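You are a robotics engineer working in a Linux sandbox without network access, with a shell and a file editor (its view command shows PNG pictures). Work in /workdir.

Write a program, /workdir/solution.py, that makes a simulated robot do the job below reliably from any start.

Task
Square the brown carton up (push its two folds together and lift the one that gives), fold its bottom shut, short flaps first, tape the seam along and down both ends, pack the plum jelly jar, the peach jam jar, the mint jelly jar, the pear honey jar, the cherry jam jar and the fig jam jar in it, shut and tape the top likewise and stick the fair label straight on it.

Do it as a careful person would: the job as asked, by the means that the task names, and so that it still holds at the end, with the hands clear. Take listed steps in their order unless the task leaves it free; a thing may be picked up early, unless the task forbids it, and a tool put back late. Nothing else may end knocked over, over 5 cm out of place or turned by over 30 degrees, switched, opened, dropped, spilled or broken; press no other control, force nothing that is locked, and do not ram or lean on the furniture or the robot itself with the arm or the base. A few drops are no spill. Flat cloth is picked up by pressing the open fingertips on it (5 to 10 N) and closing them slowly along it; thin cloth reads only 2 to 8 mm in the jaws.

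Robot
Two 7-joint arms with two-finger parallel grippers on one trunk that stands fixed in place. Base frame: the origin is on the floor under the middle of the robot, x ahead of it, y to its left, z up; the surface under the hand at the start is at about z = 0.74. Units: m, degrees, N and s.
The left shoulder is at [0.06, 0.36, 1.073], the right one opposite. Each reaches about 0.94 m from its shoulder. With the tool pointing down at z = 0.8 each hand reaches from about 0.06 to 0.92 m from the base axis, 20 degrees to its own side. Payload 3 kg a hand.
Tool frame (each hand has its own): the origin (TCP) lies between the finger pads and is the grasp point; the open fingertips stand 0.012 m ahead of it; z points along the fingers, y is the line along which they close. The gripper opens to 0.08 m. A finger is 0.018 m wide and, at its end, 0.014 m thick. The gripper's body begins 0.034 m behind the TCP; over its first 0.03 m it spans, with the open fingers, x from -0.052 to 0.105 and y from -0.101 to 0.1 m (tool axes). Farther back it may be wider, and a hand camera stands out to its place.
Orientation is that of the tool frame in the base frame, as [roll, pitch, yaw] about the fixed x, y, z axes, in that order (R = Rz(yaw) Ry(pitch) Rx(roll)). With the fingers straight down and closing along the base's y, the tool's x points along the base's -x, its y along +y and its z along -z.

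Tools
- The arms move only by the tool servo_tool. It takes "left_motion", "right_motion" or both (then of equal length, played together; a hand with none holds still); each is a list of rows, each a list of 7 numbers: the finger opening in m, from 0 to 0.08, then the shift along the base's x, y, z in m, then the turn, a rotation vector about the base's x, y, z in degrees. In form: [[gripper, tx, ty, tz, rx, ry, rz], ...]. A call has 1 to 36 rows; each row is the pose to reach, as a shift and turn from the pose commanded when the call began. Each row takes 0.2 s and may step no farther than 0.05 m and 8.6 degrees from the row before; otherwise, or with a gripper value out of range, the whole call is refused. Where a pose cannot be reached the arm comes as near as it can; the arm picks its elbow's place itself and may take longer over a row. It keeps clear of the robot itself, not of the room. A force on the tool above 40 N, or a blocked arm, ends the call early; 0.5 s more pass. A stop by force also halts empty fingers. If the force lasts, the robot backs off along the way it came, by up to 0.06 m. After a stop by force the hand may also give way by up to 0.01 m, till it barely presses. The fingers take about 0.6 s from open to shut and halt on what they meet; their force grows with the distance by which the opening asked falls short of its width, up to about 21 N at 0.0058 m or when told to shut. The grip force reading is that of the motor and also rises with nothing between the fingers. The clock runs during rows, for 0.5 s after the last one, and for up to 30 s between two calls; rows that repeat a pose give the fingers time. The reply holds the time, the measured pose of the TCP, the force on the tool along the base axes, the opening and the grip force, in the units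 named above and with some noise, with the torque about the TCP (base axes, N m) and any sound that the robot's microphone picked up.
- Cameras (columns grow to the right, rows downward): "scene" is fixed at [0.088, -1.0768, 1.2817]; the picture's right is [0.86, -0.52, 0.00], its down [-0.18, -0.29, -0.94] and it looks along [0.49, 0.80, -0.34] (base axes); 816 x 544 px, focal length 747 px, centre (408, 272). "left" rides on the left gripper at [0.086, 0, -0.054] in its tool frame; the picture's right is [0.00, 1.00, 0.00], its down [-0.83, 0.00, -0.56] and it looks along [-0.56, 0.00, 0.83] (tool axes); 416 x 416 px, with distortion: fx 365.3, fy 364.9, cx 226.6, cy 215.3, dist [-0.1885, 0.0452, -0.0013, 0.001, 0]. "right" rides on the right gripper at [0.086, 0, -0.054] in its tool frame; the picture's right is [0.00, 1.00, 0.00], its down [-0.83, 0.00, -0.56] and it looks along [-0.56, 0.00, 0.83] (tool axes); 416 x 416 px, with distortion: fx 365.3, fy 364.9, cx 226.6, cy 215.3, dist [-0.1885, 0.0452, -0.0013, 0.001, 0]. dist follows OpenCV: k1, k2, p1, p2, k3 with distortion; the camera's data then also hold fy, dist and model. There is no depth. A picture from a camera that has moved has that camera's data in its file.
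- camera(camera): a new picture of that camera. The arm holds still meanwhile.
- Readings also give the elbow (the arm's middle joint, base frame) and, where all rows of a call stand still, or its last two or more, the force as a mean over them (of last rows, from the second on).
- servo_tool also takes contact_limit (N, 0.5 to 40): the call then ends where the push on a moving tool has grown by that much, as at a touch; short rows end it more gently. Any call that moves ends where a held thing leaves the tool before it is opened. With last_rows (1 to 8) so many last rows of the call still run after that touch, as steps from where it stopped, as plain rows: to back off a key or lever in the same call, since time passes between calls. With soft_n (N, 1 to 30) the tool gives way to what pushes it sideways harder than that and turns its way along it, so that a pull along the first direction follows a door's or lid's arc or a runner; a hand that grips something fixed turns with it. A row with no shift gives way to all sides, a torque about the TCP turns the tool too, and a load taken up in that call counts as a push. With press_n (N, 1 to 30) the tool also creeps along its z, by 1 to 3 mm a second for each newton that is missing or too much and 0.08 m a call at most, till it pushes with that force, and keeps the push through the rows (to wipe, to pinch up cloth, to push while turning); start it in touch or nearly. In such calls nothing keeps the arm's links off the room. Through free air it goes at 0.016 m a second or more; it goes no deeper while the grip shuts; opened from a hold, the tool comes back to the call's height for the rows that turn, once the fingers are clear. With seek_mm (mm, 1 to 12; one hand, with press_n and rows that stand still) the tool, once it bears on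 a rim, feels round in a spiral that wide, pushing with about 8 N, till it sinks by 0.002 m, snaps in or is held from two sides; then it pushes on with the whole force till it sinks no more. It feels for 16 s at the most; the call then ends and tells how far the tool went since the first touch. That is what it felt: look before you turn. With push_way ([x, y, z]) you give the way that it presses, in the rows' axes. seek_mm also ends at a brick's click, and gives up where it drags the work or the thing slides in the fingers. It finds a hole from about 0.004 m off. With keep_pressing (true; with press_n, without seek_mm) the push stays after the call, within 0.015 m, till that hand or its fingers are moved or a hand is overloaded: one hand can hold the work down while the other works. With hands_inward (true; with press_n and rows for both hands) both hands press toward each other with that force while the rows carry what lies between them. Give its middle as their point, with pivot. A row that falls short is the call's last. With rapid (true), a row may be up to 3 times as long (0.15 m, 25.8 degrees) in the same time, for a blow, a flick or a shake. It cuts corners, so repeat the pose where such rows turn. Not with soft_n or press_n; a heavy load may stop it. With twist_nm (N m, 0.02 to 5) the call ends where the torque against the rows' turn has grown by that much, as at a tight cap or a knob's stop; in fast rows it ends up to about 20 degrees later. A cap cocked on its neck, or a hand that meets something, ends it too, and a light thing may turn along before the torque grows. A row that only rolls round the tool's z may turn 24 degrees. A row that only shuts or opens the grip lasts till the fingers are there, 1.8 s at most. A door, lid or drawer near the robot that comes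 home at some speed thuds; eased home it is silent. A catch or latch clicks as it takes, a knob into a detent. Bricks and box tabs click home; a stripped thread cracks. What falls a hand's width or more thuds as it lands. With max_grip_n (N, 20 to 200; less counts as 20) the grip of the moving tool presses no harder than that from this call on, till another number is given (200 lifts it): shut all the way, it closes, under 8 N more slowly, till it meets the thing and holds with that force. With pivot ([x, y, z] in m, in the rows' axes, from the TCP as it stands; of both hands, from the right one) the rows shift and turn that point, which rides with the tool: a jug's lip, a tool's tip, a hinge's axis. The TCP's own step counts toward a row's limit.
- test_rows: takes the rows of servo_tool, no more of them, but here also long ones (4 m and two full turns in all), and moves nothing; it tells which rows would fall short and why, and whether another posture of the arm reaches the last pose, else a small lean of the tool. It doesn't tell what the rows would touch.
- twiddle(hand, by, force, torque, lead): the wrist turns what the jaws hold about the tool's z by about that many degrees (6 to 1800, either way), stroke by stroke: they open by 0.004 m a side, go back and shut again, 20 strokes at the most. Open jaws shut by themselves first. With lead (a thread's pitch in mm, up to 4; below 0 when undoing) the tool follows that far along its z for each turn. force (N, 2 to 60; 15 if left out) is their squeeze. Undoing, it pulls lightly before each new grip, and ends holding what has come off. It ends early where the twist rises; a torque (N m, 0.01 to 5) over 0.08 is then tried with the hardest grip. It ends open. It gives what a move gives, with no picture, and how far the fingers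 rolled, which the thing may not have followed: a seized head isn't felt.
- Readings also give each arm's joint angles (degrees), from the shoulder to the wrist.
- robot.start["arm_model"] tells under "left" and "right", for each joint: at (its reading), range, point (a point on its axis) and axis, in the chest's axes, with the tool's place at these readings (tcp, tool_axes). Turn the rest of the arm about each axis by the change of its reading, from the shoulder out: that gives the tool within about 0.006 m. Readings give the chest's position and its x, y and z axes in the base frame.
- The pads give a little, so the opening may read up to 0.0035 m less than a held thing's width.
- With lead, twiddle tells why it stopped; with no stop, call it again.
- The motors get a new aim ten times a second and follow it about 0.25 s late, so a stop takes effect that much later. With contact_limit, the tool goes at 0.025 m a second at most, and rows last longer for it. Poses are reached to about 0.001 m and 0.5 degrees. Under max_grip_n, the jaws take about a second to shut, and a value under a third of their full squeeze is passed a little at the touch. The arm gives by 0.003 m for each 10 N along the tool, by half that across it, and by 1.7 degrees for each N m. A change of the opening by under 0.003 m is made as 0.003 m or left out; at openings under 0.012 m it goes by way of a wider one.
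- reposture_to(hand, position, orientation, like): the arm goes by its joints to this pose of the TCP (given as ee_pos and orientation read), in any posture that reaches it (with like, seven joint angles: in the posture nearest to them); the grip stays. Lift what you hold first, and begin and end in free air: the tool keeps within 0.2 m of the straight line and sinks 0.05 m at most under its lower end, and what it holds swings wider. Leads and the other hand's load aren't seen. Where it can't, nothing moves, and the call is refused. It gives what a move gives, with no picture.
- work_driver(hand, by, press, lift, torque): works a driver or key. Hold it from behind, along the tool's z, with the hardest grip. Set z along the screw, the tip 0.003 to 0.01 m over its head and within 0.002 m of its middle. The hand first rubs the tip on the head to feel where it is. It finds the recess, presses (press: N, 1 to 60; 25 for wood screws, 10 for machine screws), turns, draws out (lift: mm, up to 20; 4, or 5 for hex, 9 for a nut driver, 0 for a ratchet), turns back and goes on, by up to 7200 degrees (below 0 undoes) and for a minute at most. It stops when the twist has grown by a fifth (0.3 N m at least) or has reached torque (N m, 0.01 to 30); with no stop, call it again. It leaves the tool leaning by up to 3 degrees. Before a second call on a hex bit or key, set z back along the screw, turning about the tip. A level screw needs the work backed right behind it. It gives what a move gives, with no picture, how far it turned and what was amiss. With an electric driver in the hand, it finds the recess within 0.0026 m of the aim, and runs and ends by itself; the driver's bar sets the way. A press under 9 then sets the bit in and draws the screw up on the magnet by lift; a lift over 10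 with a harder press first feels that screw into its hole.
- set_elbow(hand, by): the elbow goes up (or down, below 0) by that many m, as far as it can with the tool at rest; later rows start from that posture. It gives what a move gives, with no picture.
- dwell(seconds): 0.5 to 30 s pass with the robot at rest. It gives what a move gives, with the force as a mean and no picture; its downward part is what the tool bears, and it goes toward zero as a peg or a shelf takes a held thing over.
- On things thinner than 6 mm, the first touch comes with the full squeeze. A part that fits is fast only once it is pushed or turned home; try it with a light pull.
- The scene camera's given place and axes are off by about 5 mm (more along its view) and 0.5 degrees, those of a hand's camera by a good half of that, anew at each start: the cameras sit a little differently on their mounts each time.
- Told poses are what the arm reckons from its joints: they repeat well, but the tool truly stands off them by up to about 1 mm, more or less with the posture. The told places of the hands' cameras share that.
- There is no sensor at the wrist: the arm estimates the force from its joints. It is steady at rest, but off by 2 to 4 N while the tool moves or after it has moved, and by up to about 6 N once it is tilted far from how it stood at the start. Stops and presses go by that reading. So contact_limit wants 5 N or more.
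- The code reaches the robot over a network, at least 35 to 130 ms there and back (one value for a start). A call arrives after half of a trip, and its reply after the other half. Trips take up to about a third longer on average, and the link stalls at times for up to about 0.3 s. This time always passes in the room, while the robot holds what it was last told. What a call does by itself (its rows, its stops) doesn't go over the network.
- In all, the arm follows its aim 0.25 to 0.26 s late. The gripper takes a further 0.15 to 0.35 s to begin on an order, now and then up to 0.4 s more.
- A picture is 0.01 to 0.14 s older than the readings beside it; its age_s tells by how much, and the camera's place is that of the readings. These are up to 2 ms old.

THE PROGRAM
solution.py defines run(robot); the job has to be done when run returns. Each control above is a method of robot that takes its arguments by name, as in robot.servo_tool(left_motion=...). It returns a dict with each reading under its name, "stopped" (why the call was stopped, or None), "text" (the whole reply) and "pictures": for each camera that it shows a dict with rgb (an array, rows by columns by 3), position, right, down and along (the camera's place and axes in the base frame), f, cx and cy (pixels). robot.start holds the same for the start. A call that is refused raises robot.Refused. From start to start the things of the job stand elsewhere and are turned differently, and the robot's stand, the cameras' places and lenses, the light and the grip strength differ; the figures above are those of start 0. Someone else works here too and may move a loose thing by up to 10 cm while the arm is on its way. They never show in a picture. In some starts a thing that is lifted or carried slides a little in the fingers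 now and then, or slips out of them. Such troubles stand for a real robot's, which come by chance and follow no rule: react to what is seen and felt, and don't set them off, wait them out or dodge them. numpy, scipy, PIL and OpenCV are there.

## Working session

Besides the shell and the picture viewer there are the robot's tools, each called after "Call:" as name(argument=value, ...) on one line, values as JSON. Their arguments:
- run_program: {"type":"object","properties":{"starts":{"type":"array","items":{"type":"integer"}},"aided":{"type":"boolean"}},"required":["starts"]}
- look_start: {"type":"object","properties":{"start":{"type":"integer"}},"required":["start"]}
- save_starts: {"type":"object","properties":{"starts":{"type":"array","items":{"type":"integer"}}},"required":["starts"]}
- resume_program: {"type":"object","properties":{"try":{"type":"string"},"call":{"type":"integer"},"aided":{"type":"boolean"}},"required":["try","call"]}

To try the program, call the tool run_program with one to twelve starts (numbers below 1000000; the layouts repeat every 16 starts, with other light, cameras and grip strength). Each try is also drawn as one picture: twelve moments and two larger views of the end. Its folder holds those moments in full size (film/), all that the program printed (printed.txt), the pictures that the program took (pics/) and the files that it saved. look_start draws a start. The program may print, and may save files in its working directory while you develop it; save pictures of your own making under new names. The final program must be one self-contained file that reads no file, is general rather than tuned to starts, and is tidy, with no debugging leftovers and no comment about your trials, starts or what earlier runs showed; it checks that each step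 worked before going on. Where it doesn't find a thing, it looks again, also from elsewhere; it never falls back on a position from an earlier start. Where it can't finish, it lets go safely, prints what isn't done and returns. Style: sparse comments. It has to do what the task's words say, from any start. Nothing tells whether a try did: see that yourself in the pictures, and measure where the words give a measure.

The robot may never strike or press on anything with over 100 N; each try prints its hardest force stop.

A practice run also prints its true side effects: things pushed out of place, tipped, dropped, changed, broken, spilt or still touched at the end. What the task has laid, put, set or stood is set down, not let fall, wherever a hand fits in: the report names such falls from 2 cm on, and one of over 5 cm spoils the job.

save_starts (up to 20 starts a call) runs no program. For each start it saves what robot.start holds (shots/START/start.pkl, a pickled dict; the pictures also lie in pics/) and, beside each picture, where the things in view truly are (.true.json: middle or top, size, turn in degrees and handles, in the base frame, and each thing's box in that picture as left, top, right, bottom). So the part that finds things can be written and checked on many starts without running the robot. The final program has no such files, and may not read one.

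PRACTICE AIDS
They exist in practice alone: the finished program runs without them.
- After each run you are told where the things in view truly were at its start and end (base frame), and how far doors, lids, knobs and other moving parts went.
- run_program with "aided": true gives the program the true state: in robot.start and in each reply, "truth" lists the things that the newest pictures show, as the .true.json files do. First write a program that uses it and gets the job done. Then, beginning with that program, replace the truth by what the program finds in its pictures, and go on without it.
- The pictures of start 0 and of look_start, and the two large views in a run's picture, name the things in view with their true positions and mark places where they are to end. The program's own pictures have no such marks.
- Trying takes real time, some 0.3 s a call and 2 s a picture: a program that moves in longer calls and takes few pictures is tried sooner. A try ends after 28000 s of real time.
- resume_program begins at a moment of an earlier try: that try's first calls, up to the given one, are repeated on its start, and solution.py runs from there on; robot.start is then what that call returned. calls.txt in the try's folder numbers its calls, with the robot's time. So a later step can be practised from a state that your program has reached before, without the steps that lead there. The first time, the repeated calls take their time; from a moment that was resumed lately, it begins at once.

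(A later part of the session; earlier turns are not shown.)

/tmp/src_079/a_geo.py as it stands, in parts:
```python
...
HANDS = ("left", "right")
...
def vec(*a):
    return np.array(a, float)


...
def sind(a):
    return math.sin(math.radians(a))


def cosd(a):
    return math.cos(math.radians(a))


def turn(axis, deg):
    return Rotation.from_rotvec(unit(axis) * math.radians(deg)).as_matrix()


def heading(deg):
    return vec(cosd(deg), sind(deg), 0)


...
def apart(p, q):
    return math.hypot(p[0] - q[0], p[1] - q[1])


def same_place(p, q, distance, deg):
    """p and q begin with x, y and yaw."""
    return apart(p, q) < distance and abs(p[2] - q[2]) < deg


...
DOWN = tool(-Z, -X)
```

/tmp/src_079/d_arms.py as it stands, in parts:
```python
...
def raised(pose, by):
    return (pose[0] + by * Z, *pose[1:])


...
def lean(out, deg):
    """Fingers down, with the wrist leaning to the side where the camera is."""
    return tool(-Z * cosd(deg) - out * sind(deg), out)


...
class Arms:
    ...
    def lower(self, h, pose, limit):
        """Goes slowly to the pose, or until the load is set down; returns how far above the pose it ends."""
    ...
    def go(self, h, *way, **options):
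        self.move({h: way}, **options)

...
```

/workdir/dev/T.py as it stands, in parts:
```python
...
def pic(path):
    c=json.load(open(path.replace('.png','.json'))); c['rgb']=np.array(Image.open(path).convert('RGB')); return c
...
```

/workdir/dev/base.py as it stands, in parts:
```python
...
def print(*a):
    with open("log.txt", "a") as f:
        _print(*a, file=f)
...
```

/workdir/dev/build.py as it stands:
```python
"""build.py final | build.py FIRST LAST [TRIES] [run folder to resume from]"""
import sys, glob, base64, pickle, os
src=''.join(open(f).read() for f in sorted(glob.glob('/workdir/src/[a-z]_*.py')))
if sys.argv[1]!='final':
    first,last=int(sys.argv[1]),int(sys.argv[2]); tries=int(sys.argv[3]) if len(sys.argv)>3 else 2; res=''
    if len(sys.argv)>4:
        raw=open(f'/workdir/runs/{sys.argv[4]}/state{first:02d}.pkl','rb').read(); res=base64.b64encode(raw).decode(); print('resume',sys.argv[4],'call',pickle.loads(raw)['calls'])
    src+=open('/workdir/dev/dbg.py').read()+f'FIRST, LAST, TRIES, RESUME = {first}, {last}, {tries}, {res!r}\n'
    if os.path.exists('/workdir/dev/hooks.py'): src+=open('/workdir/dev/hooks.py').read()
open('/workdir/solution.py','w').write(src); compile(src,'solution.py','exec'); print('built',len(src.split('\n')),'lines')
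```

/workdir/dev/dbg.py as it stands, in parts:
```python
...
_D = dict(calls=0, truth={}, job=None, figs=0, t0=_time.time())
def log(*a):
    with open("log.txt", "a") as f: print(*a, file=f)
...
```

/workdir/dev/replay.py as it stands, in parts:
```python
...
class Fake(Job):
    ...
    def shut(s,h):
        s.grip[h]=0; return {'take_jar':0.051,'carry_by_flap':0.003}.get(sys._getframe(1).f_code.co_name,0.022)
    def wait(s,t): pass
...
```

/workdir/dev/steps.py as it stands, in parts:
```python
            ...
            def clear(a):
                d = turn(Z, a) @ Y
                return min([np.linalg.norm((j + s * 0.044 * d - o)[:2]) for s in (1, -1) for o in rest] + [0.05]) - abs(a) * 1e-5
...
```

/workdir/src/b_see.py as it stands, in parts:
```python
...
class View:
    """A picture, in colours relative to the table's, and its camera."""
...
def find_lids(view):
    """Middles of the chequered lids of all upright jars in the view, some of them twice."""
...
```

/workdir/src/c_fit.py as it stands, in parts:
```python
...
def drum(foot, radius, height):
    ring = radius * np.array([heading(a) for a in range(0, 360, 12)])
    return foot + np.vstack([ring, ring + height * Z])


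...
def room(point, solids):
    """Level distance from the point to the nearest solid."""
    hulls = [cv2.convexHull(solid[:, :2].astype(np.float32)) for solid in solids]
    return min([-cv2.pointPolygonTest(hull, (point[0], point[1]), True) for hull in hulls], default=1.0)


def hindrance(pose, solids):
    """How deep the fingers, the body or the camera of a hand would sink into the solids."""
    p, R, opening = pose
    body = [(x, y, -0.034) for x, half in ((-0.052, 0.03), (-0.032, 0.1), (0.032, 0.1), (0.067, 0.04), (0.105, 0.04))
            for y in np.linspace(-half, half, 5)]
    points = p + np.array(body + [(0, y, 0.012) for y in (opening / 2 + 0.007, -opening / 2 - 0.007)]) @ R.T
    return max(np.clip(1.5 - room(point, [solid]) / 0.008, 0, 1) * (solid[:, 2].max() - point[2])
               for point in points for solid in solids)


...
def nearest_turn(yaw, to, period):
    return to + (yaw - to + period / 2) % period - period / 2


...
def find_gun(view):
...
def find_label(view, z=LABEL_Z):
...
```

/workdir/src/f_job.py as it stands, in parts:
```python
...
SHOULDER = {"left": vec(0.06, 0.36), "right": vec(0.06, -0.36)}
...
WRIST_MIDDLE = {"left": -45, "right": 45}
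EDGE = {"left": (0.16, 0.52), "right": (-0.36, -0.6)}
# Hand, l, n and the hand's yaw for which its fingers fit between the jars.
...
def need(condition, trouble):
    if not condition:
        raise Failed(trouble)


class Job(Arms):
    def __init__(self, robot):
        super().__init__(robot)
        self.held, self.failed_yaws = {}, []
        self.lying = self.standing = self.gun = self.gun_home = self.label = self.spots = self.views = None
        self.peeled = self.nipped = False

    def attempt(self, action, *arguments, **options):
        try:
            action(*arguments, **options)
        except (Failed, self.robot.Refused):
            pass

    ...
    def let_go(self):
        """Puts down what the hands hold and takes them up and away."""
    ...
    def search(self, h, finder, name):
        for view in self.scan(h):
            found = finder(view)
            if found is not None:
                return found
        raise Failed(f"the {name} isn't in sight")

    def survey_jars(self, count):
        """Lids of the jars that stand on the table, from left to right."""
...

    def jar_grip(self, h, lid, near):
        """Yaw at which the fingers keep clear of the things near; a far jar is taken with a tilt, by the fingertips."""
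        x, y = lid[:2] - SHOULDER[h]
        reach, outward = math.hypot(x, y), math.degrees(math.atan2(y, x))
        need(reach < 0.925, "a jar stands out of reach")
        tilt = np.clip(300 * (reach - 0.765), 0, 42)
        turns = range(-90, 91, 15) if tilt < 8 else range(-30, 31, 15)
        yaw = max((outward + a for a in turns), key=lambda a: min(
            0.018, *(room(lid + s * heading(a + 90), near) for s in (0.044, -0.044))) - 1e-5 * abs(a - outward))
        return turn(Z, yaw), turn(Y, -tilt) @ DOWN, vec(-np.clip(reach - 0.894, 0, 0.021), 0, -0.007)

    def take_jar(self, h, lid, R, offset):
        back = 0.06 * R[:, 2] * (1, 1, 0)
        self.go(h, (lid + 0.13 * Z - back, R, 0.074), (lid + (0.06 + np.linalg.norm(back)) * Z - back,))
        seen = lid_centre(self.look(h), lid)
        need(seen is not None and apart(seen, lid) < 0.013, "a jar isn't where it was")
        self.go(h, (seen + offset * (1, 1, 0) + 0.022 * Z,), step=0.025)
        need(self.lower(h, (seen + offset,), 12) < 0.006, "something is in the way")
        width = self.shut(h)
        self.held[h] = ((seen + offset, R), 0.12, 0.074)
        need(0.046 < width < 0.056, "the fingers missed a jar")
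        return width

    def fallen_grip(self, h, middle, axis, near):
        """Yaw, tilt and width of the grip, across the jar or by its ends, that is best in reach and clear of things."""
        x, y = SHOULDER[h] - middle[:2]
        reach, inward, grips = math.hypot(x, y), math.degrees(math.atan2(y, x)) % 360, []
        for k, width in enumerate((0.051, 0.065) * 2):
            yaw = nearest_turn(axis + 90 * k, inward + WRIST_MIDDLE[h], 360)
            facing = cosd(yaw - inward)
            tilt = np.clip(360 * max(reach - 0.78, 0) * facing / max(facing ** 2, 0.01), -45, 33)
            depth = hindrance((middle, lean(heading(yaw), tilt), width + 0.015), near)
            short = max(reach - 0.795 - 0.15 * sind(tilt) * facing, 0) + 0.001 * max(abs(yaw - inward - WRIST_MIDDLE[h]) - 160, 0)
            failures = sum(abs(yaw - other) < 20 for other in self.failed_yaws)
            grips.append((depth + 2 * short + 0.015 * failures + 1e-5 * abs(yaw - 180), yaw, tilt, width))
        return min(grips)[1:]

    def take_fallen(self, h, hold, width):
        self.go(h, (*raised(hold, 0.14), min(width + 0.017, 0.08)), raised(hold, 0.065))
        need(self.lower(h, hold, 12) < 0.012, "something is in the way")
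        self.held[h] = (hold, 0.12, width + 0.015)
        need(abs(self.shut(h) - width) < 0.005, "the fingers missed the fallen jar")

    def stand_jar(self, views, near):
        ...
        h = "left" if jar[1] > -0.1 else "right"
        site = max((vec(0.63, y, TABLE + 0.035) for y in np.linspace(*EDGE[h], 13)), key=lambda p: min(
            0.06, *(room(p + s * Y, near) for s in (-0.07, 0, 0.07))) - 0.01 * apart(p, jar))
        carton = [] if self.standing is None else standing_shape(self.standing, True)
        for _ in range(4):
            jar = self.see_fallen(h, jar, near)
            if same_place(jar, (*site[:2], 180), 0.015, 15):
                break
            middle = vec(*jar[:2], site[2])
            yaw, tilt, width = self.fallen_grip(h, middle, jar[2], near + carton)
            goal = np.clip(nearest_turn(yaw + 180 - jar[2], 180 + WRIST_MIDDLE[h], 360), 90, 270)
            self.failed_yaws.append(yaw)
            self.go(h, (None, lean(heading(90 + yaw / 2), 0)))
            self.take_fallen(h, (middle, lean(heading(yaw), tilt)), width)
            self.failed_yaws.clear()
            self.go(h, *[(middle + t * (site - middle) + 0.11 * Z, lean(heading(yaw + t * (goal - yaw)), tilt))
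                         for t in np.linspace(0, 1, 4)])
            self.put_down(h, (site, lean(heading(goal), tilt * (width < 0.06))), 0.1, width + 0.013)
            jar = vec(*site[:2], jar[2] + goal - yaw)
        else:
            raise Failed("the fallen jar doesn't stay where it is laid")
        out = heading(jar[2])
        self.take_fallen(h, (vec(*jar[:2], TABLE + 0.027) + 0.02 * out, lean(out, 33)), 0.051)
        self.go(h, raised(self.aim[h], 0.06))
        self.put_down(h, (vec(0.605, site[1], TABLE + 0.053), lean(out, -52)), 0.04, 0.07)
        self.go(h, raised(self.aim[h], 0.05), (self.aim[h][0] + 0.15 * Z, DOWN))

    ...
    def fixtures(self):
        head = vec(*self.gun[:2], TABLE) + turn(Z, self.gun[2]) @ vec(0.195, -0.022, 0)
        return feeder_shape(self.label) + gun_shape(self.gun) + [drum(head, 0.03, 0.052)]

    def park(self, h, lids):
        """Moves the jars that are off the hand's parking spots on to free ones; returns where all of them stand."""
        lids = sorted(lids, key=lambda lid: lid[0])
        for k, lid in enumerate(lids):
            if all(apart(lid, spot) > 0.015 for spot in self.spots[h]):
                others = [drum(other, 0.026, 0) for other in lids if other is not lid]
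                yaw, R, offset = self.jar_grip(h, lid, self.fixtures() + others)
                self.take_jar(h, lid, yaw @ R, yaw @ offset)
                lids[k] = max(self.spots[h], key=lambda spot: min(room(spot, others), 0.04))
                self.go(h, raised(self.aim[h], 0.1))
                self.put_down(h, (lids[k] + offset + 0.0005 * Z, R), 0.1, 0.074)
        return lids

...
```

```bash
cd /workdir; cp -r src keep/src_091; python - <<'E'
def sub(f,a,b):
    s=open(f).read(); assert s.count(a)==1,(f,a,s.count(a)); open(f,'w').write(s.replace(a,b))
c='src/c_fit.py'; j='src/f_job.py'
sub(c,'np.clip(1.5 - room(point, [solid]) / 0.008, 0, 1) *','np.clip(1.5 - room(point, [solid]) / 0.012, 0, 1) ** 2 *')
s=open(j).read()
a=s.index('    def jar_grip('); b=s.index('    def take_jar(')
s=s[:a]+'''    def best_grip(self, h, middle, grips, tilts, near):
        """Yaw, tilt and opening of the grip that is best in reach, clear of the things near and not yet tried in vain."""
        x, y = SHOULDER[h] - middle[:2]
        reach, inward, rated = math.hypot(x, y), math.degrees(math.atan2(y, x)) % 360, []
        for yaw, opening in grips:
            yaw = nearest_turn(yaw, inward + WRIST_MIDDLE[h], 360)
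            facing, twist = cosd(yaw - inward), abs(yaw - inward - WRIST_MIDDLE[h])
            tilt = np.clip(360 * max(reach - 0.78, 0) * facing / max(facing ** 2, 0.01), *tilts)
            short = max(reach - 0.795 - 0.15 * sind(tilt) * facing, 0) + 0.001 * max(twist - 160, 0)
            failures = sum(same_place((*middle[:2], yaw), grip, 0.02, 20) for grip in self.tried)
            depth = hindrance((middle, lean(heading(yaw), tilt), opening), near)
            rated.append((depth + 2 * short + 0.015 * failures + 1e-5 * abs(yaw - inward), yaw, tilt, opening))
        self.tried.append((*middle[:2], min(rated)[1]))
        return min(rated)[1:]

'''+s[b:]
a=s.index('    def fallen_grip('); b=s.index('    def take_fallen(')
s=s[:a]+s[b:]
open(j,'w').write(s)
sub(j,'''        width = self.shut(h)
        self.held[h] = ((seen + offset, R), 0.12, 0.074)
''','''        width = self.shut(h)
        self.held[h], self.tried = ((seen + offset, R), 0.12, 0.074), []
''')
sub(j,'''    def take_fallen(self, h, hold, width):
        self.go(h, (*raised(hold, 0.14), min(width + 0.017, 0.08)), raised(hold, 0.065))
        need(self.lower(h, hold, 12) < 0.012, "something is in the way")
        self.held[h] = (hold, 0.12, width + 0.015)
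        need(abs(self.shut(h) - width) < 0.005, "the fingers missed the fallen jar")
''','''    def take_fallen(self, h, hold, opening):
        self.go(h, (*raised(hold, 0.14), opening), raised(hold, 0.065))
        need(self.lower(h, hold, 12) < 0.012, "something is in the way")
        self.held[h], self.tried = (hold, 0.12, opening), []
        need(abs(opening - self.shut(h) - 0.016) < 0.006, "the fingers missed the fallen jar")
''')
sub(j,'''            middle = vec(*jar[:2], site[2])
            yaw, tilt, width = self.fallen_grip(h, middle, jar[2], near + carton)
''','''            middle, grips = vec(*jar[:2], site[2]), [(jar[2] + 90 * k, (ACROSS, BY_ENDS)[k % 2]) for k in range(4)]
            yaw, tilt, opening = self.best_grip(h, middle, grips, (-45, 33), near + carton)
''')
sub(j,'''            self.failed_yaws.append(yaw)
''','')
sub(j,'''tilt)), width)
            self.failed_yaws.clear()
''','''tilt)), opening)
''')
sub(j,'tilt * (width < 0.06))), 0.1, width + 0.013)','tilt * (opening == ACROSS))), 0.1, opening - 0.002)')
sub(j,'lean(out, 33)), 0.051)','lean(out, 33)), ACROSS)')
sub(j,'self.held, self.failed_yaws = {}, []','self.held, self.tried = {}, []')
sub(j,'''EDGE = {''','''# Openings for a jar that lies on its side.
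ACROSS, BY_ENDS = 0.067, 0.08
EDGE = {''')
sub(j,'''                yaw, R, offset = self.jar_grip(h, lid, self.fixtures() + others)
                self.take_jar(h, lid, yaw @ R, yaw @ offset)
''','''                reach, grips = apart(lid, SHOULDER[h]), [(yaw, 0.074) for yaw in range(90, 271, 15)]
                need(reach < 0.925, "a jar stands out of reach")
                yaw, tilt, _ = self.best_grip(h, lid - 0.007 * Z, grips, (0, 42), self.fixtures() + others)
                # The farthest jars are taken by the fingertips.
                offset = vec(-np.clip(reach - 0.894, 0, 0.021), 0, -0.007)
                self.take_jar(h, lid, lean(heading(yaw), tilt), turn(Z, yaw - 180) @ offset)
''')
sub(j,'(lids[k] + offset + 0.0005 * Z, R), 0.1, 0.074)','(lids[k] + offset + 0.0005 * Z, lean(-X, tilt)), 0.1, 0.074)')
E
cat > /tmp/tgrip.py <<'E'
exec(open('/workdir/dev/T.py').read())
def old(h, lid, near):
    x, y = lid[:2] - SHOULDER[h]
    reach, outward = math.hypot(x, y), math.degrees(math.atan2(y, x))
    tilt = np.clip(300 * (reach - 0.765), 0, 42)
    turns = range(-90, 91, 15) if tilt < 8 else range(-30, 31, 15)
    yaw = max((outward + a for a in turns), key=lambda a: min(0.018, *(room(lid + s * heading(a + 90), near) for s in (0.044, -0.044))) - 1e-5 * abs(a - outward))
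    return yaw+180,tilt
class R: start={h+k:v for h in HANDS for k,v in (('_orientation',[180,0,180]),('_ee_pos',[0,0,0]),('_opening',0.08))}
for s in range(176,186):
    d=f'/workdir/runs/089_start{s}/pics/'; vl,vr=View(pic(d+'002_left.png')),View(pic(d+'004_right.png'))
    j=Job(R); j.label=find_label(vl); j.gun=find_gun(vr); lids=[]
    for lid in find_lids(vl)+find_lids(vr):
        if all(apart(lid,o)>0.03 for o in lids): lids.append(lid)
    out=[]
    for h in HANDS:
        own=sorted([l for l in lids if (l[1]>-0.1)==(h=='left')],key=lambda l:l[0])
        for k,lid in enumerate(own):
            near=j.fixtures()+[drum(o,0.026,0) for o in own[k+1:]]; j.tried=[]
            t=time.time(); y,tl,_=j.best_grip(h,lid-0.007*Z,[(yaw,0.074) for yaw in range(90,271,15)],(0,42),near); dt=time.time()-t
            yo,to=old(h,lid,near); H=lambda y,t:1000*hindrance((lid-0.007*Z,lean(heading(y),t),0.074),near)
            out.append('%3.0f/%2.0f(%.0f)>%3.0f/%2.0f(%.0f)'%(yo,to,H(yo,to),y,tl,H(y,tl)))
    print(s,' | '.join(out),'%.2fs'%dt)
j.gun=vec(0.6753,-0.5221,-18.5,0.054,1); j.tried=[]
for _ in range(4): print(np.round(j.best_grip('right',vec(0.906,-0.474,0.775),[(-73+90*k,(ACROSS,BY_ENDS)[k%2]) for k in range(4)],(-45,33),j.fixtures()),3))
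j.gun=vec(0.701,-0.498,1,0.054,1); j.tried=[]
for _ in range(4): print(np.round(j.best_grip('right',vec(0.945,-0.433,0.798),[(yaw,0.074) for yaw in range(90,271,15)],(0,42),j.fixtures()),3))
j.label=vec(0.773,0.3,28); j.tried=[]
for _ in range(4): print(np.round(j.best_grip('left',vec(0.8259,0.2011,0.775),[(289+90*k,(ACROSS,BY_ENDS)[k%2]) for k in range(4)],(-45,33),j.fixtures()),3))
E
python /tmp/tgrip.py
```

```text
176 164/ 0(-0)>165/ 0(-0) | 165/ 0(-0)>165/ 0(-0) | 164/28(2)>180/29(-0) | 179/ 0(-0)>180/ 0(-0) | 208/ 0(-0)>210/ 0(-0) | 184/ 0(-0)>180/ 0(-0) 0.02s
177 161/ 0(-0)>165/ 0(-0) | 164/ 0(-0)>165/ 0(-0) | 163/41(-0)>165/42(-0) | 183/ 0(-0)>180/ 0(-0) | 181/ 0(-0)>180/ 0(-0) | 181/10(-0)>180/ 7(-0) 0.02s
178 176/ 0(-0)>180/ 0(-0) | 164/ 0(-0)>165/ 0(-0) | 166/17(7)>180/16(-0) | 181/ 0(-0)>180/ 0(-0) | 184/ 0(-0)>180/ 0(-0) | 181/11(-0)>180/ 8(-0) 0.02s
179 163/ 0(-0)>165/ 0(-0) | 163/ 0(-0)>165/ 0(-0) | 167/23(26)>180/22(-0) | 180/ 0(-0)>180/ 0(-0) | 184/ 0(-0)>180/ 0(-0) | 184/15(-0)>180/13(-0) 0.02s
180 158/ 0(-0)>165/ 0(-0) | 161/ 0(-0)>165/ 0(-0) | 164/17(15)>180/15(-0) | 182/ 0(-0)>180/ 0(-0) | 182/ 0(-0)>180/ 0(-0) | 179/ 5(-0)>180/ 1(-0) 0.02s
181 161/ 0(-0)>165/ 0(-0) | 162/ 0(-0)>165/ 0(-0) | 164/35(8)>195/42(-0) | 185/ 0(-0)>180/ 0(-0) | 180/ 0(-0)>180/ 0(-0) | 180/ 9(-0)>180/ 5(-0) 0.02s
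182 162/ 0(-0)>165/ 0(-0) | 163/ 0(-0)>165/ 0(-0) | 163/21(-0)>165/20(-0) | 179/ 0(-0)>180/ 0(-0) | 183/ 0(-0)>180/ 0(-0) | 181/11(-0)>180/ 8(-0) 0.02s
183 159/ 0(-0)>165/ 0(-0) | 162/ 0(-0)>165/ 0(-0) | 165/14(0)>165/12(-0) | 181/ 0(-0)>180/ 0(-0) | 183/ 0(-0)>180/ 0(-0) | 183/19(-0)>180/17(-0) 0.02s
184 161/ 0(-0)>165/ 0(-0) | 148/ 0(-0)>150/ 0(0) | 164/17(15)>180/15(-0) | 180/ 0(-0)>180/ 0(-0) | 180/ 0(-0)>180/ 0(-0) | 181/22(-0)>180/21(-0) 0.02s
185 161/ 0(-0)>165/ 0(-0) | 163/ 0(-0)>165/ 0(-0) | 165/17(16)>180/16(-0) | 181/ 0(-0)>180/ 0(-0) | 181/ 0(-0)>180/ 0(-0) | 181/ 8(-0)>180/ 5(-0) 0.02s
[377.    -29.177   0.08 ]
[377.    -29.177   0.08 ]
[287.    -45.      0.067]
[377.    -29.177   0.08 ]
[135.     42.      0.074]
[180.     39.014   0.074]
[135.     42.      0.074]
[180.     39.014   0.074]
[109.      1.557   0.067]
[289.     -1.557   0.067]
[109.      1.557   0.067]
[289.     -1.557   0.067]
```

```bash
cd /workdir; python - <<'E'
def sub(f,a,b):
    s=open(f).read(); assert s.count(a)==1,(f,a,s.count(a)); open(f,'w').write(s.replace(a,b))
j='src/f_job.py'
sub(j,'reach - 0.795 - 0.15','reach - 0.79 - 0.15')
sub(j,'(seen + offset,), 12) < 0.006','(seen + offset,), 12) < 0.013')
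sub(j,'self.lower(h, hold, 12) < 0.012','self.lower(h, hold, 12) < 0.013')
sub(j,'depth + 2 * short','depth + 2.5 * short')
E
python /tmp/tgrip.py | cut -c1-75; grep -E "take_jar|TROUBLE" runs/091_start185/log.txt | tail -8 | cut -c1-110
```

```text
176 164/ 0(-0)>165/ 0(-0) | 165/ 0(-0)>165/ 0(-0) | 164/28(2)>180/29(-0) | 
177 161/ 0(-0)>165/ 0(-0) | 164/ 0(-0)>165/ 0(-0) | 163/41(-0)>165/42(-0) |
178 176/ 0(-0)>180/ 0(-0) | 164/ 0(-0)>165/ 0(-0) | 166/17(7)>180/16(-0) | 
179 163/ 0(-0)>165/ 0(-0) | 163/ 0(-0)>165/ 0(-0) | 167/23(26)>180/22(-0) |
180 158/ 0(-0)>165/ 0(-0) | 161/ 0(-0)>165/ 0(-0) | 164/17(15)>180/15(-0) |
181 161/ 0(-0)>165/ 0(-0) | 162/ 0(-0)>165/ 0(-0) | 164/35(8)>180/38(4) | 1
182 162/ 0(-0)>165/ 0(-0) | 163/ 0(-0)>165/ 0(-0) | 163/21(-0)>165/20(-0) |
183 159/ 0(-0)>165/ 0(-0) | 162/ 0(-0)>165/ 0(-0) | 165/14(0)>165/12(-0) | 
184 161/ 0(-0)>165/ 0(-0) | 148/ 0(-0)>150/ 0(0) | 164/17(15)>180/15(-0) | 
185 161/ 0(-0)>165/ 0(-0) | 163/ 0(-0)>165/ 0(-0) | 165/17(16)>180/16(-0) |
[377.    -29.177   0.08 ]
[377.    -29.177   0.08 ]
[377.    -29.177   0.08 ]
[197.     29.177   0.08 ]
[180.     39.014   0.074]
[135.     42.      0.074]
[180.     39.014   0.074]
[135.     42.      0.074]
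[109.      1.557   0.067]
[289.     -1.557   0.067]
[109.      1.557   0.067]
[289.     -1.557   0.067]
#252 361s take_jar:966<park:1049 | r [0.907,-0.432,0.902] F[-2,0,1] o0.0739 g0 m44/2  C[0.75,-0.028,0.742] -90
#254 363s take_jar:969<park:1049 | r [0.946,-0.434,0.827] F[-2,1,-1] o0.0739 g0 m22/4  C[0.75,-0.028,0.742] -9
#255 365s lower:617<take_jar:970 | r [0.946,-0.433,0.809] F[-2,-2,0] o0.0739 g0 m17/4  C[0.75,-0.028,0.742] -9
!!! TROUBLE in making room round the carton: something is in the way
#272 388s take_jar:966<park:1049 | r [0.907,-0.43,0.899] F[-2,-1,0] o0.0739 g0 m44/2  C[0.75,-0.028,0.742] -90
#274 389s take_jar:969<park:1049 | r [0.946,-0.434,0.826] F[-1,1,0] o0.0739 g0 m21/4  C[0.75,-0.028,0.742] -90
#275 391s lower:617<take_jar:970 | r [0.946,-0.433,0.805] F[3,2,11] o0.0739 g0 m14/4  C[0.75,-0.028,0.742] -90
#276 393s shut:630<take_jar:971 | r [0.946,-0.433,0.805] F[1,2,10] o0.0512 g37 m14/4  C[0.75,-0.028,0.742] -90
```

```bash
cd /workdir; grep -H "=== STEP" runs/091_start*/log.txt runs/090_start17[67]/log.txt | cut -c1-100; grep -h "=== STEP" runs/089_start176/log.txt runs/089_start185/log.txt | grep -E "STEP (1|13) " ; ls -la --time-style=full-iso runs/091_start*/log.txt | cut -c25-; uptime; ps aux --sort=-%cpu | head -4 | cut -c1-150
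```

```text
runs/091_start176/log.txt:=== STEP 0 making room round the carton, after call 0, real 0 s
runs/091_start176/log.txt:=== STEP 1 checking the hand cameras, after call 320, real 2522 s
runs/091_start178/log.txt:=== STEP 0 making room round the carton, after call 0, real 0 s
runs/091_start178/log.txt:=== STEP 1 checking the hand cameras, after call 292, real 2307 s
runs/091_start179/log.txt:=== STEP 0 making room round the carton, after call 0, real 0 s
runs/091_start179/log.txt:=== STEP 1 checking the hand cameras, after call 288, real 2320 s
runs/091_start180/log.txt:=== STEP 0 making room round the carton, after call 0, real 0 s
runs/091_start180/log.txt:=== STEP 1 checking the hand cameras, after call 171, real 1519 s
runs/091_start184/log.txt:=== STEP 0 making room round the carton, after call 0, real 0 s
runs/091_start184/log.txt:=== STEP 1 checking the hand cameras, after call 258, real 2162 s
runs/091_start185/log.txt:=== STEP 0 making room round the carton, after call 0, real 0 s
runs/091_start185/log.txt:=== STEP 1 checking the hand cameras, after call 283, real 2241 s
runs/090_start176/log.txt:=== STEP 0 making room round the carton, after call 0, real 0 s
runs/090_start176/log.txt:=== STEP 1 checking the hand cameras, after call 161, real 587 s
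runs/090_start177/log.txt:=== STEP 0 making room round the carton, after call 0, real 0 s
runs/090_start177/log.txt:=== STEP 1 checking the hand cameras, after call 183, real 690 s
=== STEP 1 checking the hand cameras, after call 75, real 413 s
=== STEP 13 end, after call 468, real 3197 s
=== STEP 1 checking the hand cameras, after call 75, real 414 s
=== STEP 13 end, after call 487, real 3270 s
 36112 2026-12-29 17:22:07.458220177 +0000 runs/091_start176/log.txt
 36302 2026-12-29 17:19:47.682919186 +0000 runs/091_start178/log.txt
 35461 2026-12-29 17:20:01.393978082 +0000 runs/091_start179/log.txt
 21792 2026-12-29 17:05:24.794589412 +0000 runs/091_start180/log.txt
 28337 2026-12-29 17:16:07.514406559 +0000 runs/091_start184/log.txt
 34374 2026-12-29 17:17:26.806402998 +0000 runs/091_start185/log.txt
 17:26:34 up 15:01,  0 users,  load average: 0.12, 0.07, 0.01
USER       PID %CPU %MEM    VSZ   RSS TTY      STAT START   TIME COMMAND
root      3028  0.6  0.0      0     0 ?        I    06:38   4:26 [kdamond.0]
root         1  0.5  0.3  66112 13816 ?        S<Ll 02:25   5:04 /process_api --firecracker-init --addr 0.0.0.0:2024 --max-ws-buffer-size 32768 --bloc
```

```bash
cd /workdir; cat > dev/hooks_out.py <<'E'

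_S = dict(force=False)
def _test(self):
    rng = np.random.default_rng(int(np.asarray(self.robot.start['pictures']['left']['rgb']).sum()))
    self.label = self.search("left", find_label, "label"); self.gun = self.search("right", find_gun, "tape gun")
    lids = self.survey_jars(6)
    roll = vec(*self.gun[:2], 0) + turn(Z, self.gun[2]) @ vec(0.107, 0.027, 0)
    for h, own, p in (('right', lids[3:], vec(min(roll[0] + 0.115, 0.895), roll[1] + 0.045, 0.86)), ('left', lids[:3], vec(0.86, 0.47, 0.85))):
        try:
            self.take_jar(h, min(own, key=lambda l: l[0]), DOWN, -0.02 * Z)
            R = turn(Y, -38) @ DOWN
            self.go(h, raised(self.aim[h], 0.16), (vec(*p[:2], 0.95), R))
            self.attempt(self.go, h, (vec(*p[:2], 0.92), turn(X, rng.choice([-65, 65])) @ R), (p,))
            log('@@@ STAGED', self.aim[h][0], roll)
            self.attempt(self.go, h, (None, None, 0.08)); self.held.pop(h); self.wait(3)
        except Failed as e: log('@@@ staging failed', e)
        self.let_go(); _S['force'] = True
        for _ in range(3):
            try: self.survey_jars(6); break
            except (Failed, self.robot.Refused) as e:
                log('!!! TROUBLE', e); self.let_go()
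                if 'had fallen' in str(e): break
STEPS = (('test', _test, 1),) + STEPS[1:]
_sj = Job.stand_jar
def stand_jar(self, views, near):
    log('@@@ LYING', [(n[:4], t['centre'], t['yaw'], t['tilt']) for n, t in _D['truth'].items() if n.endswith('jar') and (t['tilt'] > 10 or t['centre'][2] > 0.785)])
    _sj(self, views, near); log('@@@ STOOD')
Job.stand_jar = stand_jar
_bg = Job.best_grip
def best_grip(self, h, middle, grips, tilts, near):
    if _S['force']: grips = [g for g in grips if cosd(g[0]) > 0.5]; _S['force'] = False
    r = _bg(self, h, middle, grips, tilts, near); log('@@@ GRIP', middle, round(grips[0][0]), np.round(r, 3)); return r
Job.best_grip = best_grip
E
cp dev/hooks_out.py dev/hooks.py; python dev/build.py 0 0 1; rm dev/hooks.py
```

```text
built 1658 lines
```

Call:
run_program(starts=[184,176,180,185], aided=true)

```text
start 184: the program ran to its end; ended at 72 s after 51 calls; force stops 1, the hardest at 40 N; side effects: none; picture: runs/092_start184/film.png
truly, at the start (base frame, m): brown carton middle [0.712, -0.067, 0.742], turned -79.0 degrees; plum jelly jar middle [0.632, 0.163, 0.772], turned -55.0 degrees; brown carton inside top [0.673, -0.075, 0.816], turned -79.0 degrees; peach jam jar middle [0.744, 0.148, 0.772], turned -56.0 degrees; mint jelly jar middle [0.852, 0.136, 0.772], turned -85.0 degrees; pear honey jar middle [0.655, -0.356, 0.772], turned -138.0 degrees; cherry jam jar middle [0.755, -0.353, 0.772], turned -88.0 degrees; fig jam jar middle [0.898, -0.348, 0.772], turned -107.0 degrees; fair label middle [0.762, 0.269, 0.815], turned -70.0 degrees; label feeder middle [0.793, 0.28, 0.777], turned -70.0 degrees; brown carton back bottom flap middle [0.658, -0.225, 0.751], turned to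 0.0 degrees (shut 90.0, open 0.0); brown carton right bottom flap middle [0.668, -0.256, 0.744], turned to -0.0 degrees (shut 90.0, open 0.0); brown carton front bottom flap middle [0.631, -0.083, 0.742], turned to 0.0 degrees (shut 90.0, open 0.0); brown carton left bottom flap middle [0.628, -0.05, 0.748], turned to 0.0 degrees (shut 90.0, open 0.0); brown carton back wall middle [0.739, -0.209, 0.751], turned to 178.0 degrees (shut 90.0, open 0.0); brown carton right wall middle [0.745, -0.242, 0.744], turned to 2.0 degrees (shut 90.0, open 0.0)
truly, at the end (base frame, m): brown carton middle [0.712, -0.067, 0.742], turned -79.0 degrees; plum jelly jar middle [0.879, 0.469, 0.772], turned -29.0 degrees; brown carton inside top [0.673, -0.075, 0.816], turned -79.0 degrees; peach jam jar middle [0.744, 0.148, 0.772], turned -56.0 degrees; mint jelly jar middle [0.852, 0.136, 0.772], turned -85.0 degrees; pear honey jar middle [0.923, -0.478, 0.772], turned -108.0 degrees; cherry jam jar middle [0.755, -0.353, 0.772], turned -88.0 degrees; fig jam jar middle [0.898, -0.348, 0.772], turned -107.0 degrees; fair label middle [0.761, 0.268, 0.815], turned -70.0 degrees; label feeder middle [0.792, 0.28, 0.777], turned -70.0 degrees; brown carton right bottom flap middle [0.668, -0.256, 0.744], turned to -0.0 degrees (shut 90.0, open 0.0); brown carton back bottom flap middle [0.658, -0.225, 0.751], turned to 0.0 degrees (shut 90.0, open 0.0)
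truly, parts that move: brown carton back bottom flap turns from 90 (shut) to 0 (open) degrees: 0 at the start, 0 to 0 on the way, 0 at the end; brown carton right bottom flap turns from 90 (shut) to 0 (open) degrees: -0 at the start, -0 to -0 on the way, -0 at the end; brown carton front bottom flap turns from 90 (shut) to 0 (open) degrees: 0 at the start, 0 to 0 on the way, 0 at the end; brown carton left bottom flap turns from 90 (shut) to 0 (open) degrees: 0 at the start, 0 to 0 on the way, 0 at the end; brown carton back wall turns from 90 (shut) to 0 (open) degrees: 178 at the start, 178 to 178 on the way, 178 at the end; brown carton right wall turns from 90 (shut) to 0 (open) degrees: 2 at the start, 2 to 2 on the way, 2 at the end; brown carton left wall turns from 90 (shut) to 0 (open) degrees: 2 at the start, 2 to 2 on the way, 2 at the end; brown carton right top flap turns from 90 (shut) to 0 (open) degrees: -0 at the start, -0 to -0 on the way, -0 at the end

start 176: the program ran to its end; ended at 74 s after 51 calls; force stops 0; side effects: none; picture: runs/092_start176/film.png
truly, at the start (base frame, m): brown carton middle [0.719, 0.002, 0.742], turned -93.0 degrees; plum jelly jar middle [0.672, 0.185, 0.772], turned -42.0 degrees; brown carton inside top [0.679, 0.004, 0.816], turned -93.0 degrees; peach jam jar middle [0.768, 0.168, 0.772], turned -33.0 degrees; mint jelly jar middle [0.875, 0.124, 0.772], turned -79.0 degrees; pear honey jar middle [0.666, -0.368, 0.772], turned -82.0 degrees; cherry jam jar middle [0.765, -0.307, 0.772], turned -82.0 degrees; fig jam jar middle [0.758, -0.384, 0.772], turned -98.0 degrees; fair label middle [0.89, 0.277, 0.815], turned -66.0 degrees; brown carton right bottom flap middle [0.632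, -0.171, 0.744], turned to -0.0 degrees (shut 90.0, open 0.0); brown carton back bottom flap middle [0.63, -0.139, 0.751], turned to 0.0 degrees (shut 90.0, open 0.0); brown carton right wall middle [0.711, -0.175, 0.744], turned to 2.0 degrees (shut 90.0, open 0.0); brown carton back wall middle [0.712, -0.142, 0.751], turned to 178.0 degrees (shut 90.0, open 0.0); brown carton right top flap middle [0.789, -0.179, 0.744], turned to -0.0 degrees (shut 90.0, open 0.0); brown carton back top flap middle [0.795, -0.146, 0.751], turned to 0.0 degrees (shut 90.0, open 0.0); red tape gun middle [0.729, -0.516, 0.769], turned -7.0 degrees
truly, at the end (base frame, m): brown carton middle [0.719, 0.002, 0.742], turned -93.0 degrees; plum jelly jar middle [0.898, 0.491, 0.772], turned -14.0 degrees; brown carton inside top [0.679, 0.004, 0.816], turned -93.0 degrees; peach jam jar middle [0.768, 0.168, 0.772], turned -33.0 degrees; mint jelly jar middle [0.875, 0.124, 0.772], turned -79.0 degrees; pear honey jar middle [0.903, -0.463, 0.772], turned -52.0 degrees; cherry jam jar middle [0.765, -0.307, 0.772], turned -82.0 degrees; fig jam jar middle [0.758, -0.384, 0.772], turned -98.0 degrees; fair label middle [0.89, 0.277, 0.815], turned -66.0 degrees; red tape gun middle [0.707, -0.516, 0.769], turned -15.0 degrees
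truly, parts that move: brown carton right bottom flap turns from 90 (shut) to 0 (open) degrees: -0 at the start, -0 to -0 on the way, -0 at the end; brown carton back bottom flap turns from 90 (shut) to 0 (open) degrees: 0 at the start, 0 to 0 on the way, 0 at the end; brown carton right wall turns from 90 (shut) to 0 (open) degrees: 2 at the start, 2 to 2 on the way, 2 at the end; brown carton back wall turns from 90 (shut) to 0 (open) degrees: 178 at the start, 178 to 178 on the way, 178 at the end; brown carton right top flap turns from 90 (shut) to 0 (open) degrees: -0 at the start, -0 to -0 on the way, -0 at the end; brown carton back top flap turns from 90 (shut) to 0 (open) degrees: 0 at the start, 0 to 0 on the way, 0 at the end; brown carton left bottom flap turns from 90 (shut) to 0 (open) degrees: 0 at the start, 0 to 0 on the way, 0 at the end; brown carton left wall turns from 90 (shut) to 0 (open) degrees: 2 at the start, 2 to 2 on the way, 2 at the end

start 180: the program ran to its end; ended at 144 s after 100 calls; force stops 1, the hardest at 55 N; side effects: none; picture: runs/092_start180/film.png
truly, at the start (base frame, m): brown carton middle [0.756, -0.047, 0.742], turned -83.0 degrees; plum jelly jar middle [0.643, 0.131, 0.772], turned -72.0 degrees; brown carton inside top [0.717, -0.052, 0.816], turned -83.0 degrees; peach jam jar middle [0.735, 0.136, 0.772], turned -49.0 degrees; mint jelly jar middle [0.846, 0.132, 0.772], turned -64.0 degrees; pear honey jar middle [0.632, -0.333, 0.772], turned -85.0 degrees; cherry jam jar middle [0.734, -0.338, 0.772], turned -129.0 degrees; fig jam jar middle [0.84, -0.372, 0.772], turned -98.0 degrees; fair label middle [0.774, 0.278, 0.815], turned -71.0 degrees; brown carton right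 bottom flap middle [0.7, -0.233, 0.744], turned to -0.0 degrees (shut 90.0, open 0.0); brown carton back bottom flap middle [0.692, -0.201, 0.751], turned to 0.0 degrees (shut 90.0, open 0.0); brown carton back wall middle [0.774, -0.191, 0.751], turned to 178.0 degrees (shut 90.0, open 0.0); red tape gun middle [0.758, -0.495, 0.769], turned 0.0 degrees; brown carton front bottom flap middle [0.674, -0.058, 0.742], turned to 0.0 degrees (shut 90.0, open 0.0); brown carton left bottom flap middle [0.674, -0.025, 0.748], turned to 0.0 degrees (shut 90.0, open 0.0); brown carton back top flap middle [0.856, -0.181, 0.751], turned to 0.0 degrees (shut 90.0, open 0.0)
truly, at the end (base frame, m): brown carton middle [0.756, -0.047, 0.742], turned -83.0 degrees; plum jelly jar middle [0.608, 0.522, 0.772], turned 174.0 degrees; brown carton inside top [0.717, -0.052, 0.816], turned -83.0 degrees; peach jam jar middle [0.735, 0.136, 0.772], turned -49.0 degrees; mint jelly jar middle [0.846, 0.132, 0.772], turned -64.0 degrees; pear honey jar middle [0.629, -0.332, 0.772], turned -84.0 degrees; cherry jam jar middle [0.734, -0.338, 0.772], turned -129.0 degrees; fig jam jar middle [0.84, -0.372, 0.772], turned -98.0 degrees; fair label middle [0.773, 0.277, 0.815], turned -70.0 degrees; red tape gun middle [0.758, -0.495, 0.769], turned 0.0 degrees; label feeder middle [0.804, 0.288, 0.777], turned -70.0 degrees; brown carton right bottom flap middle [0.7, -0.233, 0.744], turned to -0.0 degrees (shut 90.0, open 0.0); brown carton back bottom flap middle [0.692, -0.201, 0.751], turned to 0.0 degrees (shut 90.0, open 0.0)
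truly, parts that move: brown carton right bottom flap turns from 90 (shut) to 0 (open) degrees: -0 at the start, -0 to -0 on the way, -0 at the end; brown carton back bottom flap turns from 90 (shut) to 0 (open) degrees: 0 at the start, 0 to 0 on the way, 0 at the end; brown carton back wall turns from 90 (shut) to 0 (open) degrees: 178 at the start, 178 to 178 on the way, 178 at the end; brown carton front bottom flap turns from 90 (shut) to 0 (open) degrees: 0 at the start, 0 to 0 on the way, 0 at the end; brown carton left bottom flap turns from 90 (shut) to 0 (open) degrees: 0 at the start, 0 to 0 on the way, 0 at the end; brown carton back top flap turns from 90 (shut) to 0 (open) degrees: 0 at the start, 0 to 0 on the way, 0 at the end; brown carton left wall turns from 90 (shut) to 0 (open) degrees: 2 at the start, 2 to 2 on the way, 2 at the end; brown carton left top flap turns from 90 (shut) to 0 (open) degrees: 0 at the start, 0 to 0 on the way, 0 at the end

start 185: the program ran to its end; ended at 72 s after 51 calls; force stops 1, the hardest at 41 N; side effects: none; picture: runs/092_start185/film.png
truly, at the start (base frame, m): brown carton middle [0.75, -0.028, 0.742], turned -90.0 degrees; plum jelly jar middle [0.68, 0.143, 0.772], turned -65.0 degrees; brown carton inside top [0.71, -0.028, 0.816], turned -90.0 degrees; peach jam jar middle [0.766, 0.143, 0.772], turned -52.0 degrees; mint jelly jar middle [0.852, 0.143, 0.772], turned -74.0 degrees; pear honey jar middle [0.68, -0.343, 0.772], turned -120.0 degrees; cherry jam jar middle [0.766, -0.343, 0.772], turned -102.0 degrees; fig jam jar middle [0.852, -0.343, 0.772], turned -115.0 degrees; fair label middle [0.778, 0.27, 0.815], turned -90.0 degrees; brown carton back bottom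 flap middle [0.667, -0.173, 0.751], turned to 0.0 degrees (shut 90.0, open 0.0); brown carton left bottom flap middle [0.671, 0.005, 0.748], turned to 0.0 degrees (shut 90.0, open 0.0); brown carton right bottom flap middle [0.671, -0.205, 0.744], turned to -0.0 degrees (shut 90.0, open 0.0); brown carton front bottom flap middle [0.667, -0.028, 0.742], turned to 0.0 degrees (shut 90.0, open 0.0); label feeder middle [0.811, 0.27, 0.777], turned -90.0 degrees; brown carton left wall middle [0.75, 0.005, 0.748], turned to 2.0 degrees (shut 90.0, open 0.0); brown carton back wall middle [0.75, -0.173, 0.751], turned to 178.0 degrees (shut 90.0, open 0.0)
truly, at the end (base frame, m): brown carton middle [0.75, -0.028, 0.742], turned -90.0 degrees; plum jelly jar middle [0.898, 0.45, 0.772], turned -79.0 degrees; brown carton inside top [0.71, -0.028, 0.816], turned -90.0 degrees; peach jam jar middle [0.766, 0.143, 0.772], turned -52.0 degrees; mint jelly jar middle [0.852, 0.143, 0.772], turned -74.0 degrees; pear honey jar middle [0.921, -0.429, 0.772], turned -148.0 degrees; cherry jam jar middle [0.766, -0.343, 0.772], turned -102.0 degrees; fig jam jar middle [0.847, -0.338, 0.772], turned -114.0 degrees; fair label middle [0.778, 0.27, 0.815], turned -90.0 degrees; label feeder middle [0.811, 0.27, 0.777], turned -90.0 degrees; brown carton right bottom flap middle [0.671, -0.205, 0.744], turned to -0.0 degrees (shut 90.0, open 0.0)
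truly, parts that move: brown carton back bottom flap turns from 90 (shut) to 0 (open) degrees: 0 at the start, 0 to 0 on the way, 0 at the end; brown carton left bottom flap turns from 90 (shut) to 0 (open) degrees: 0 at the start, 0 to 0 on the way, 0 at the end; brown carton right bottom flap turns from 90 (shut) to 0 (open) degrees: -0 at the start, -0 to -0 on the way, -0 at the end; brown carton front bottom flap turns from 90 (shut) to 0 (open) degrees: 0 at the start, 0 to 0 on the way, 0 at the end; brown carton left wall turns from 90 (shut) to 0 (open) degrees: 2 at the start, 2 to 2 on the way, 2 at the end; brown carton back wall turns from 90 (shut) to 0 (open) degrees: 178 at the start, 178 to 178 on the way, 178 at the end; brown carton back top flap turns from 90 (shut) to 0 (open) degrees: 0 at the start, 0 to 0 on the way, 0 at the end; brown carton right wall turns from 90 (shut) to 0 (open) degrees: 2 at the start, 2 to 2 on the way, 2 at the end
```

```bash
cd /workdir; ls runs | tail -15; grep -E "@@@|TROUBLE|TEXT" runs/092_start180/log.txt | head -40; wc -l src/*.py; ls dev keep
```

```text
090_start179
090_start180
090_start181
090_start183
090_start184
091_start176
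091_start178
091_start179
091_start180
091_start184
091_start185
092_start176
092_start180
092_start184
092_start185
    TEXT stopped in row 4 (right hand): the held thing left the tool; the commanded pose is now the measured one
@@@ staging failed stopped in row 4 (right hand): the held thing left the tool; the commanded pose is now the measured one
    TEXT stopped in row 11 (left hand): the force on the tool passed its limit at 55 N (the readings are from after the stop); the commanded pose is now the measured one
@@@ STAGED [0.8596 0.4824 0.8748] [ 0.7985 -0.4876  0.    ]
@@@ LYING [('plum', [0.922, 0.552, 0.766], 4.0, 90)]
@@@ GRIP [0.9245 0.5484 0.775 ] 360 [ -0.013 -38.593   0.08 ]
@@@ STOOD
!!! TROUBLE a jar had fallen over
   69 src/a_geo.py
  153 src/b_see.py
  306 src/c_fit.py
  119 src/d_arms.py
  162 src/e_poses.py
  714 src/f_job.py
 1523 total
dev:
T.py
base.py
brief.py
build.py
cam.py
dbg.py
decide.py
dry.py
e1.py
e3.py
e4.py
e5.py
e6.py
far.py
feas.py
gunh.py
hooks_drop.py
hooks_out.py
kin.py
last.sh
marg.py
mk.sh
mkexp.py
mock.py
mont.py
replay.py
seg.py
steps.py
tfall.py
tlids.py

keep:
sol_072.py
sol_075.py
src_089
src_091
```

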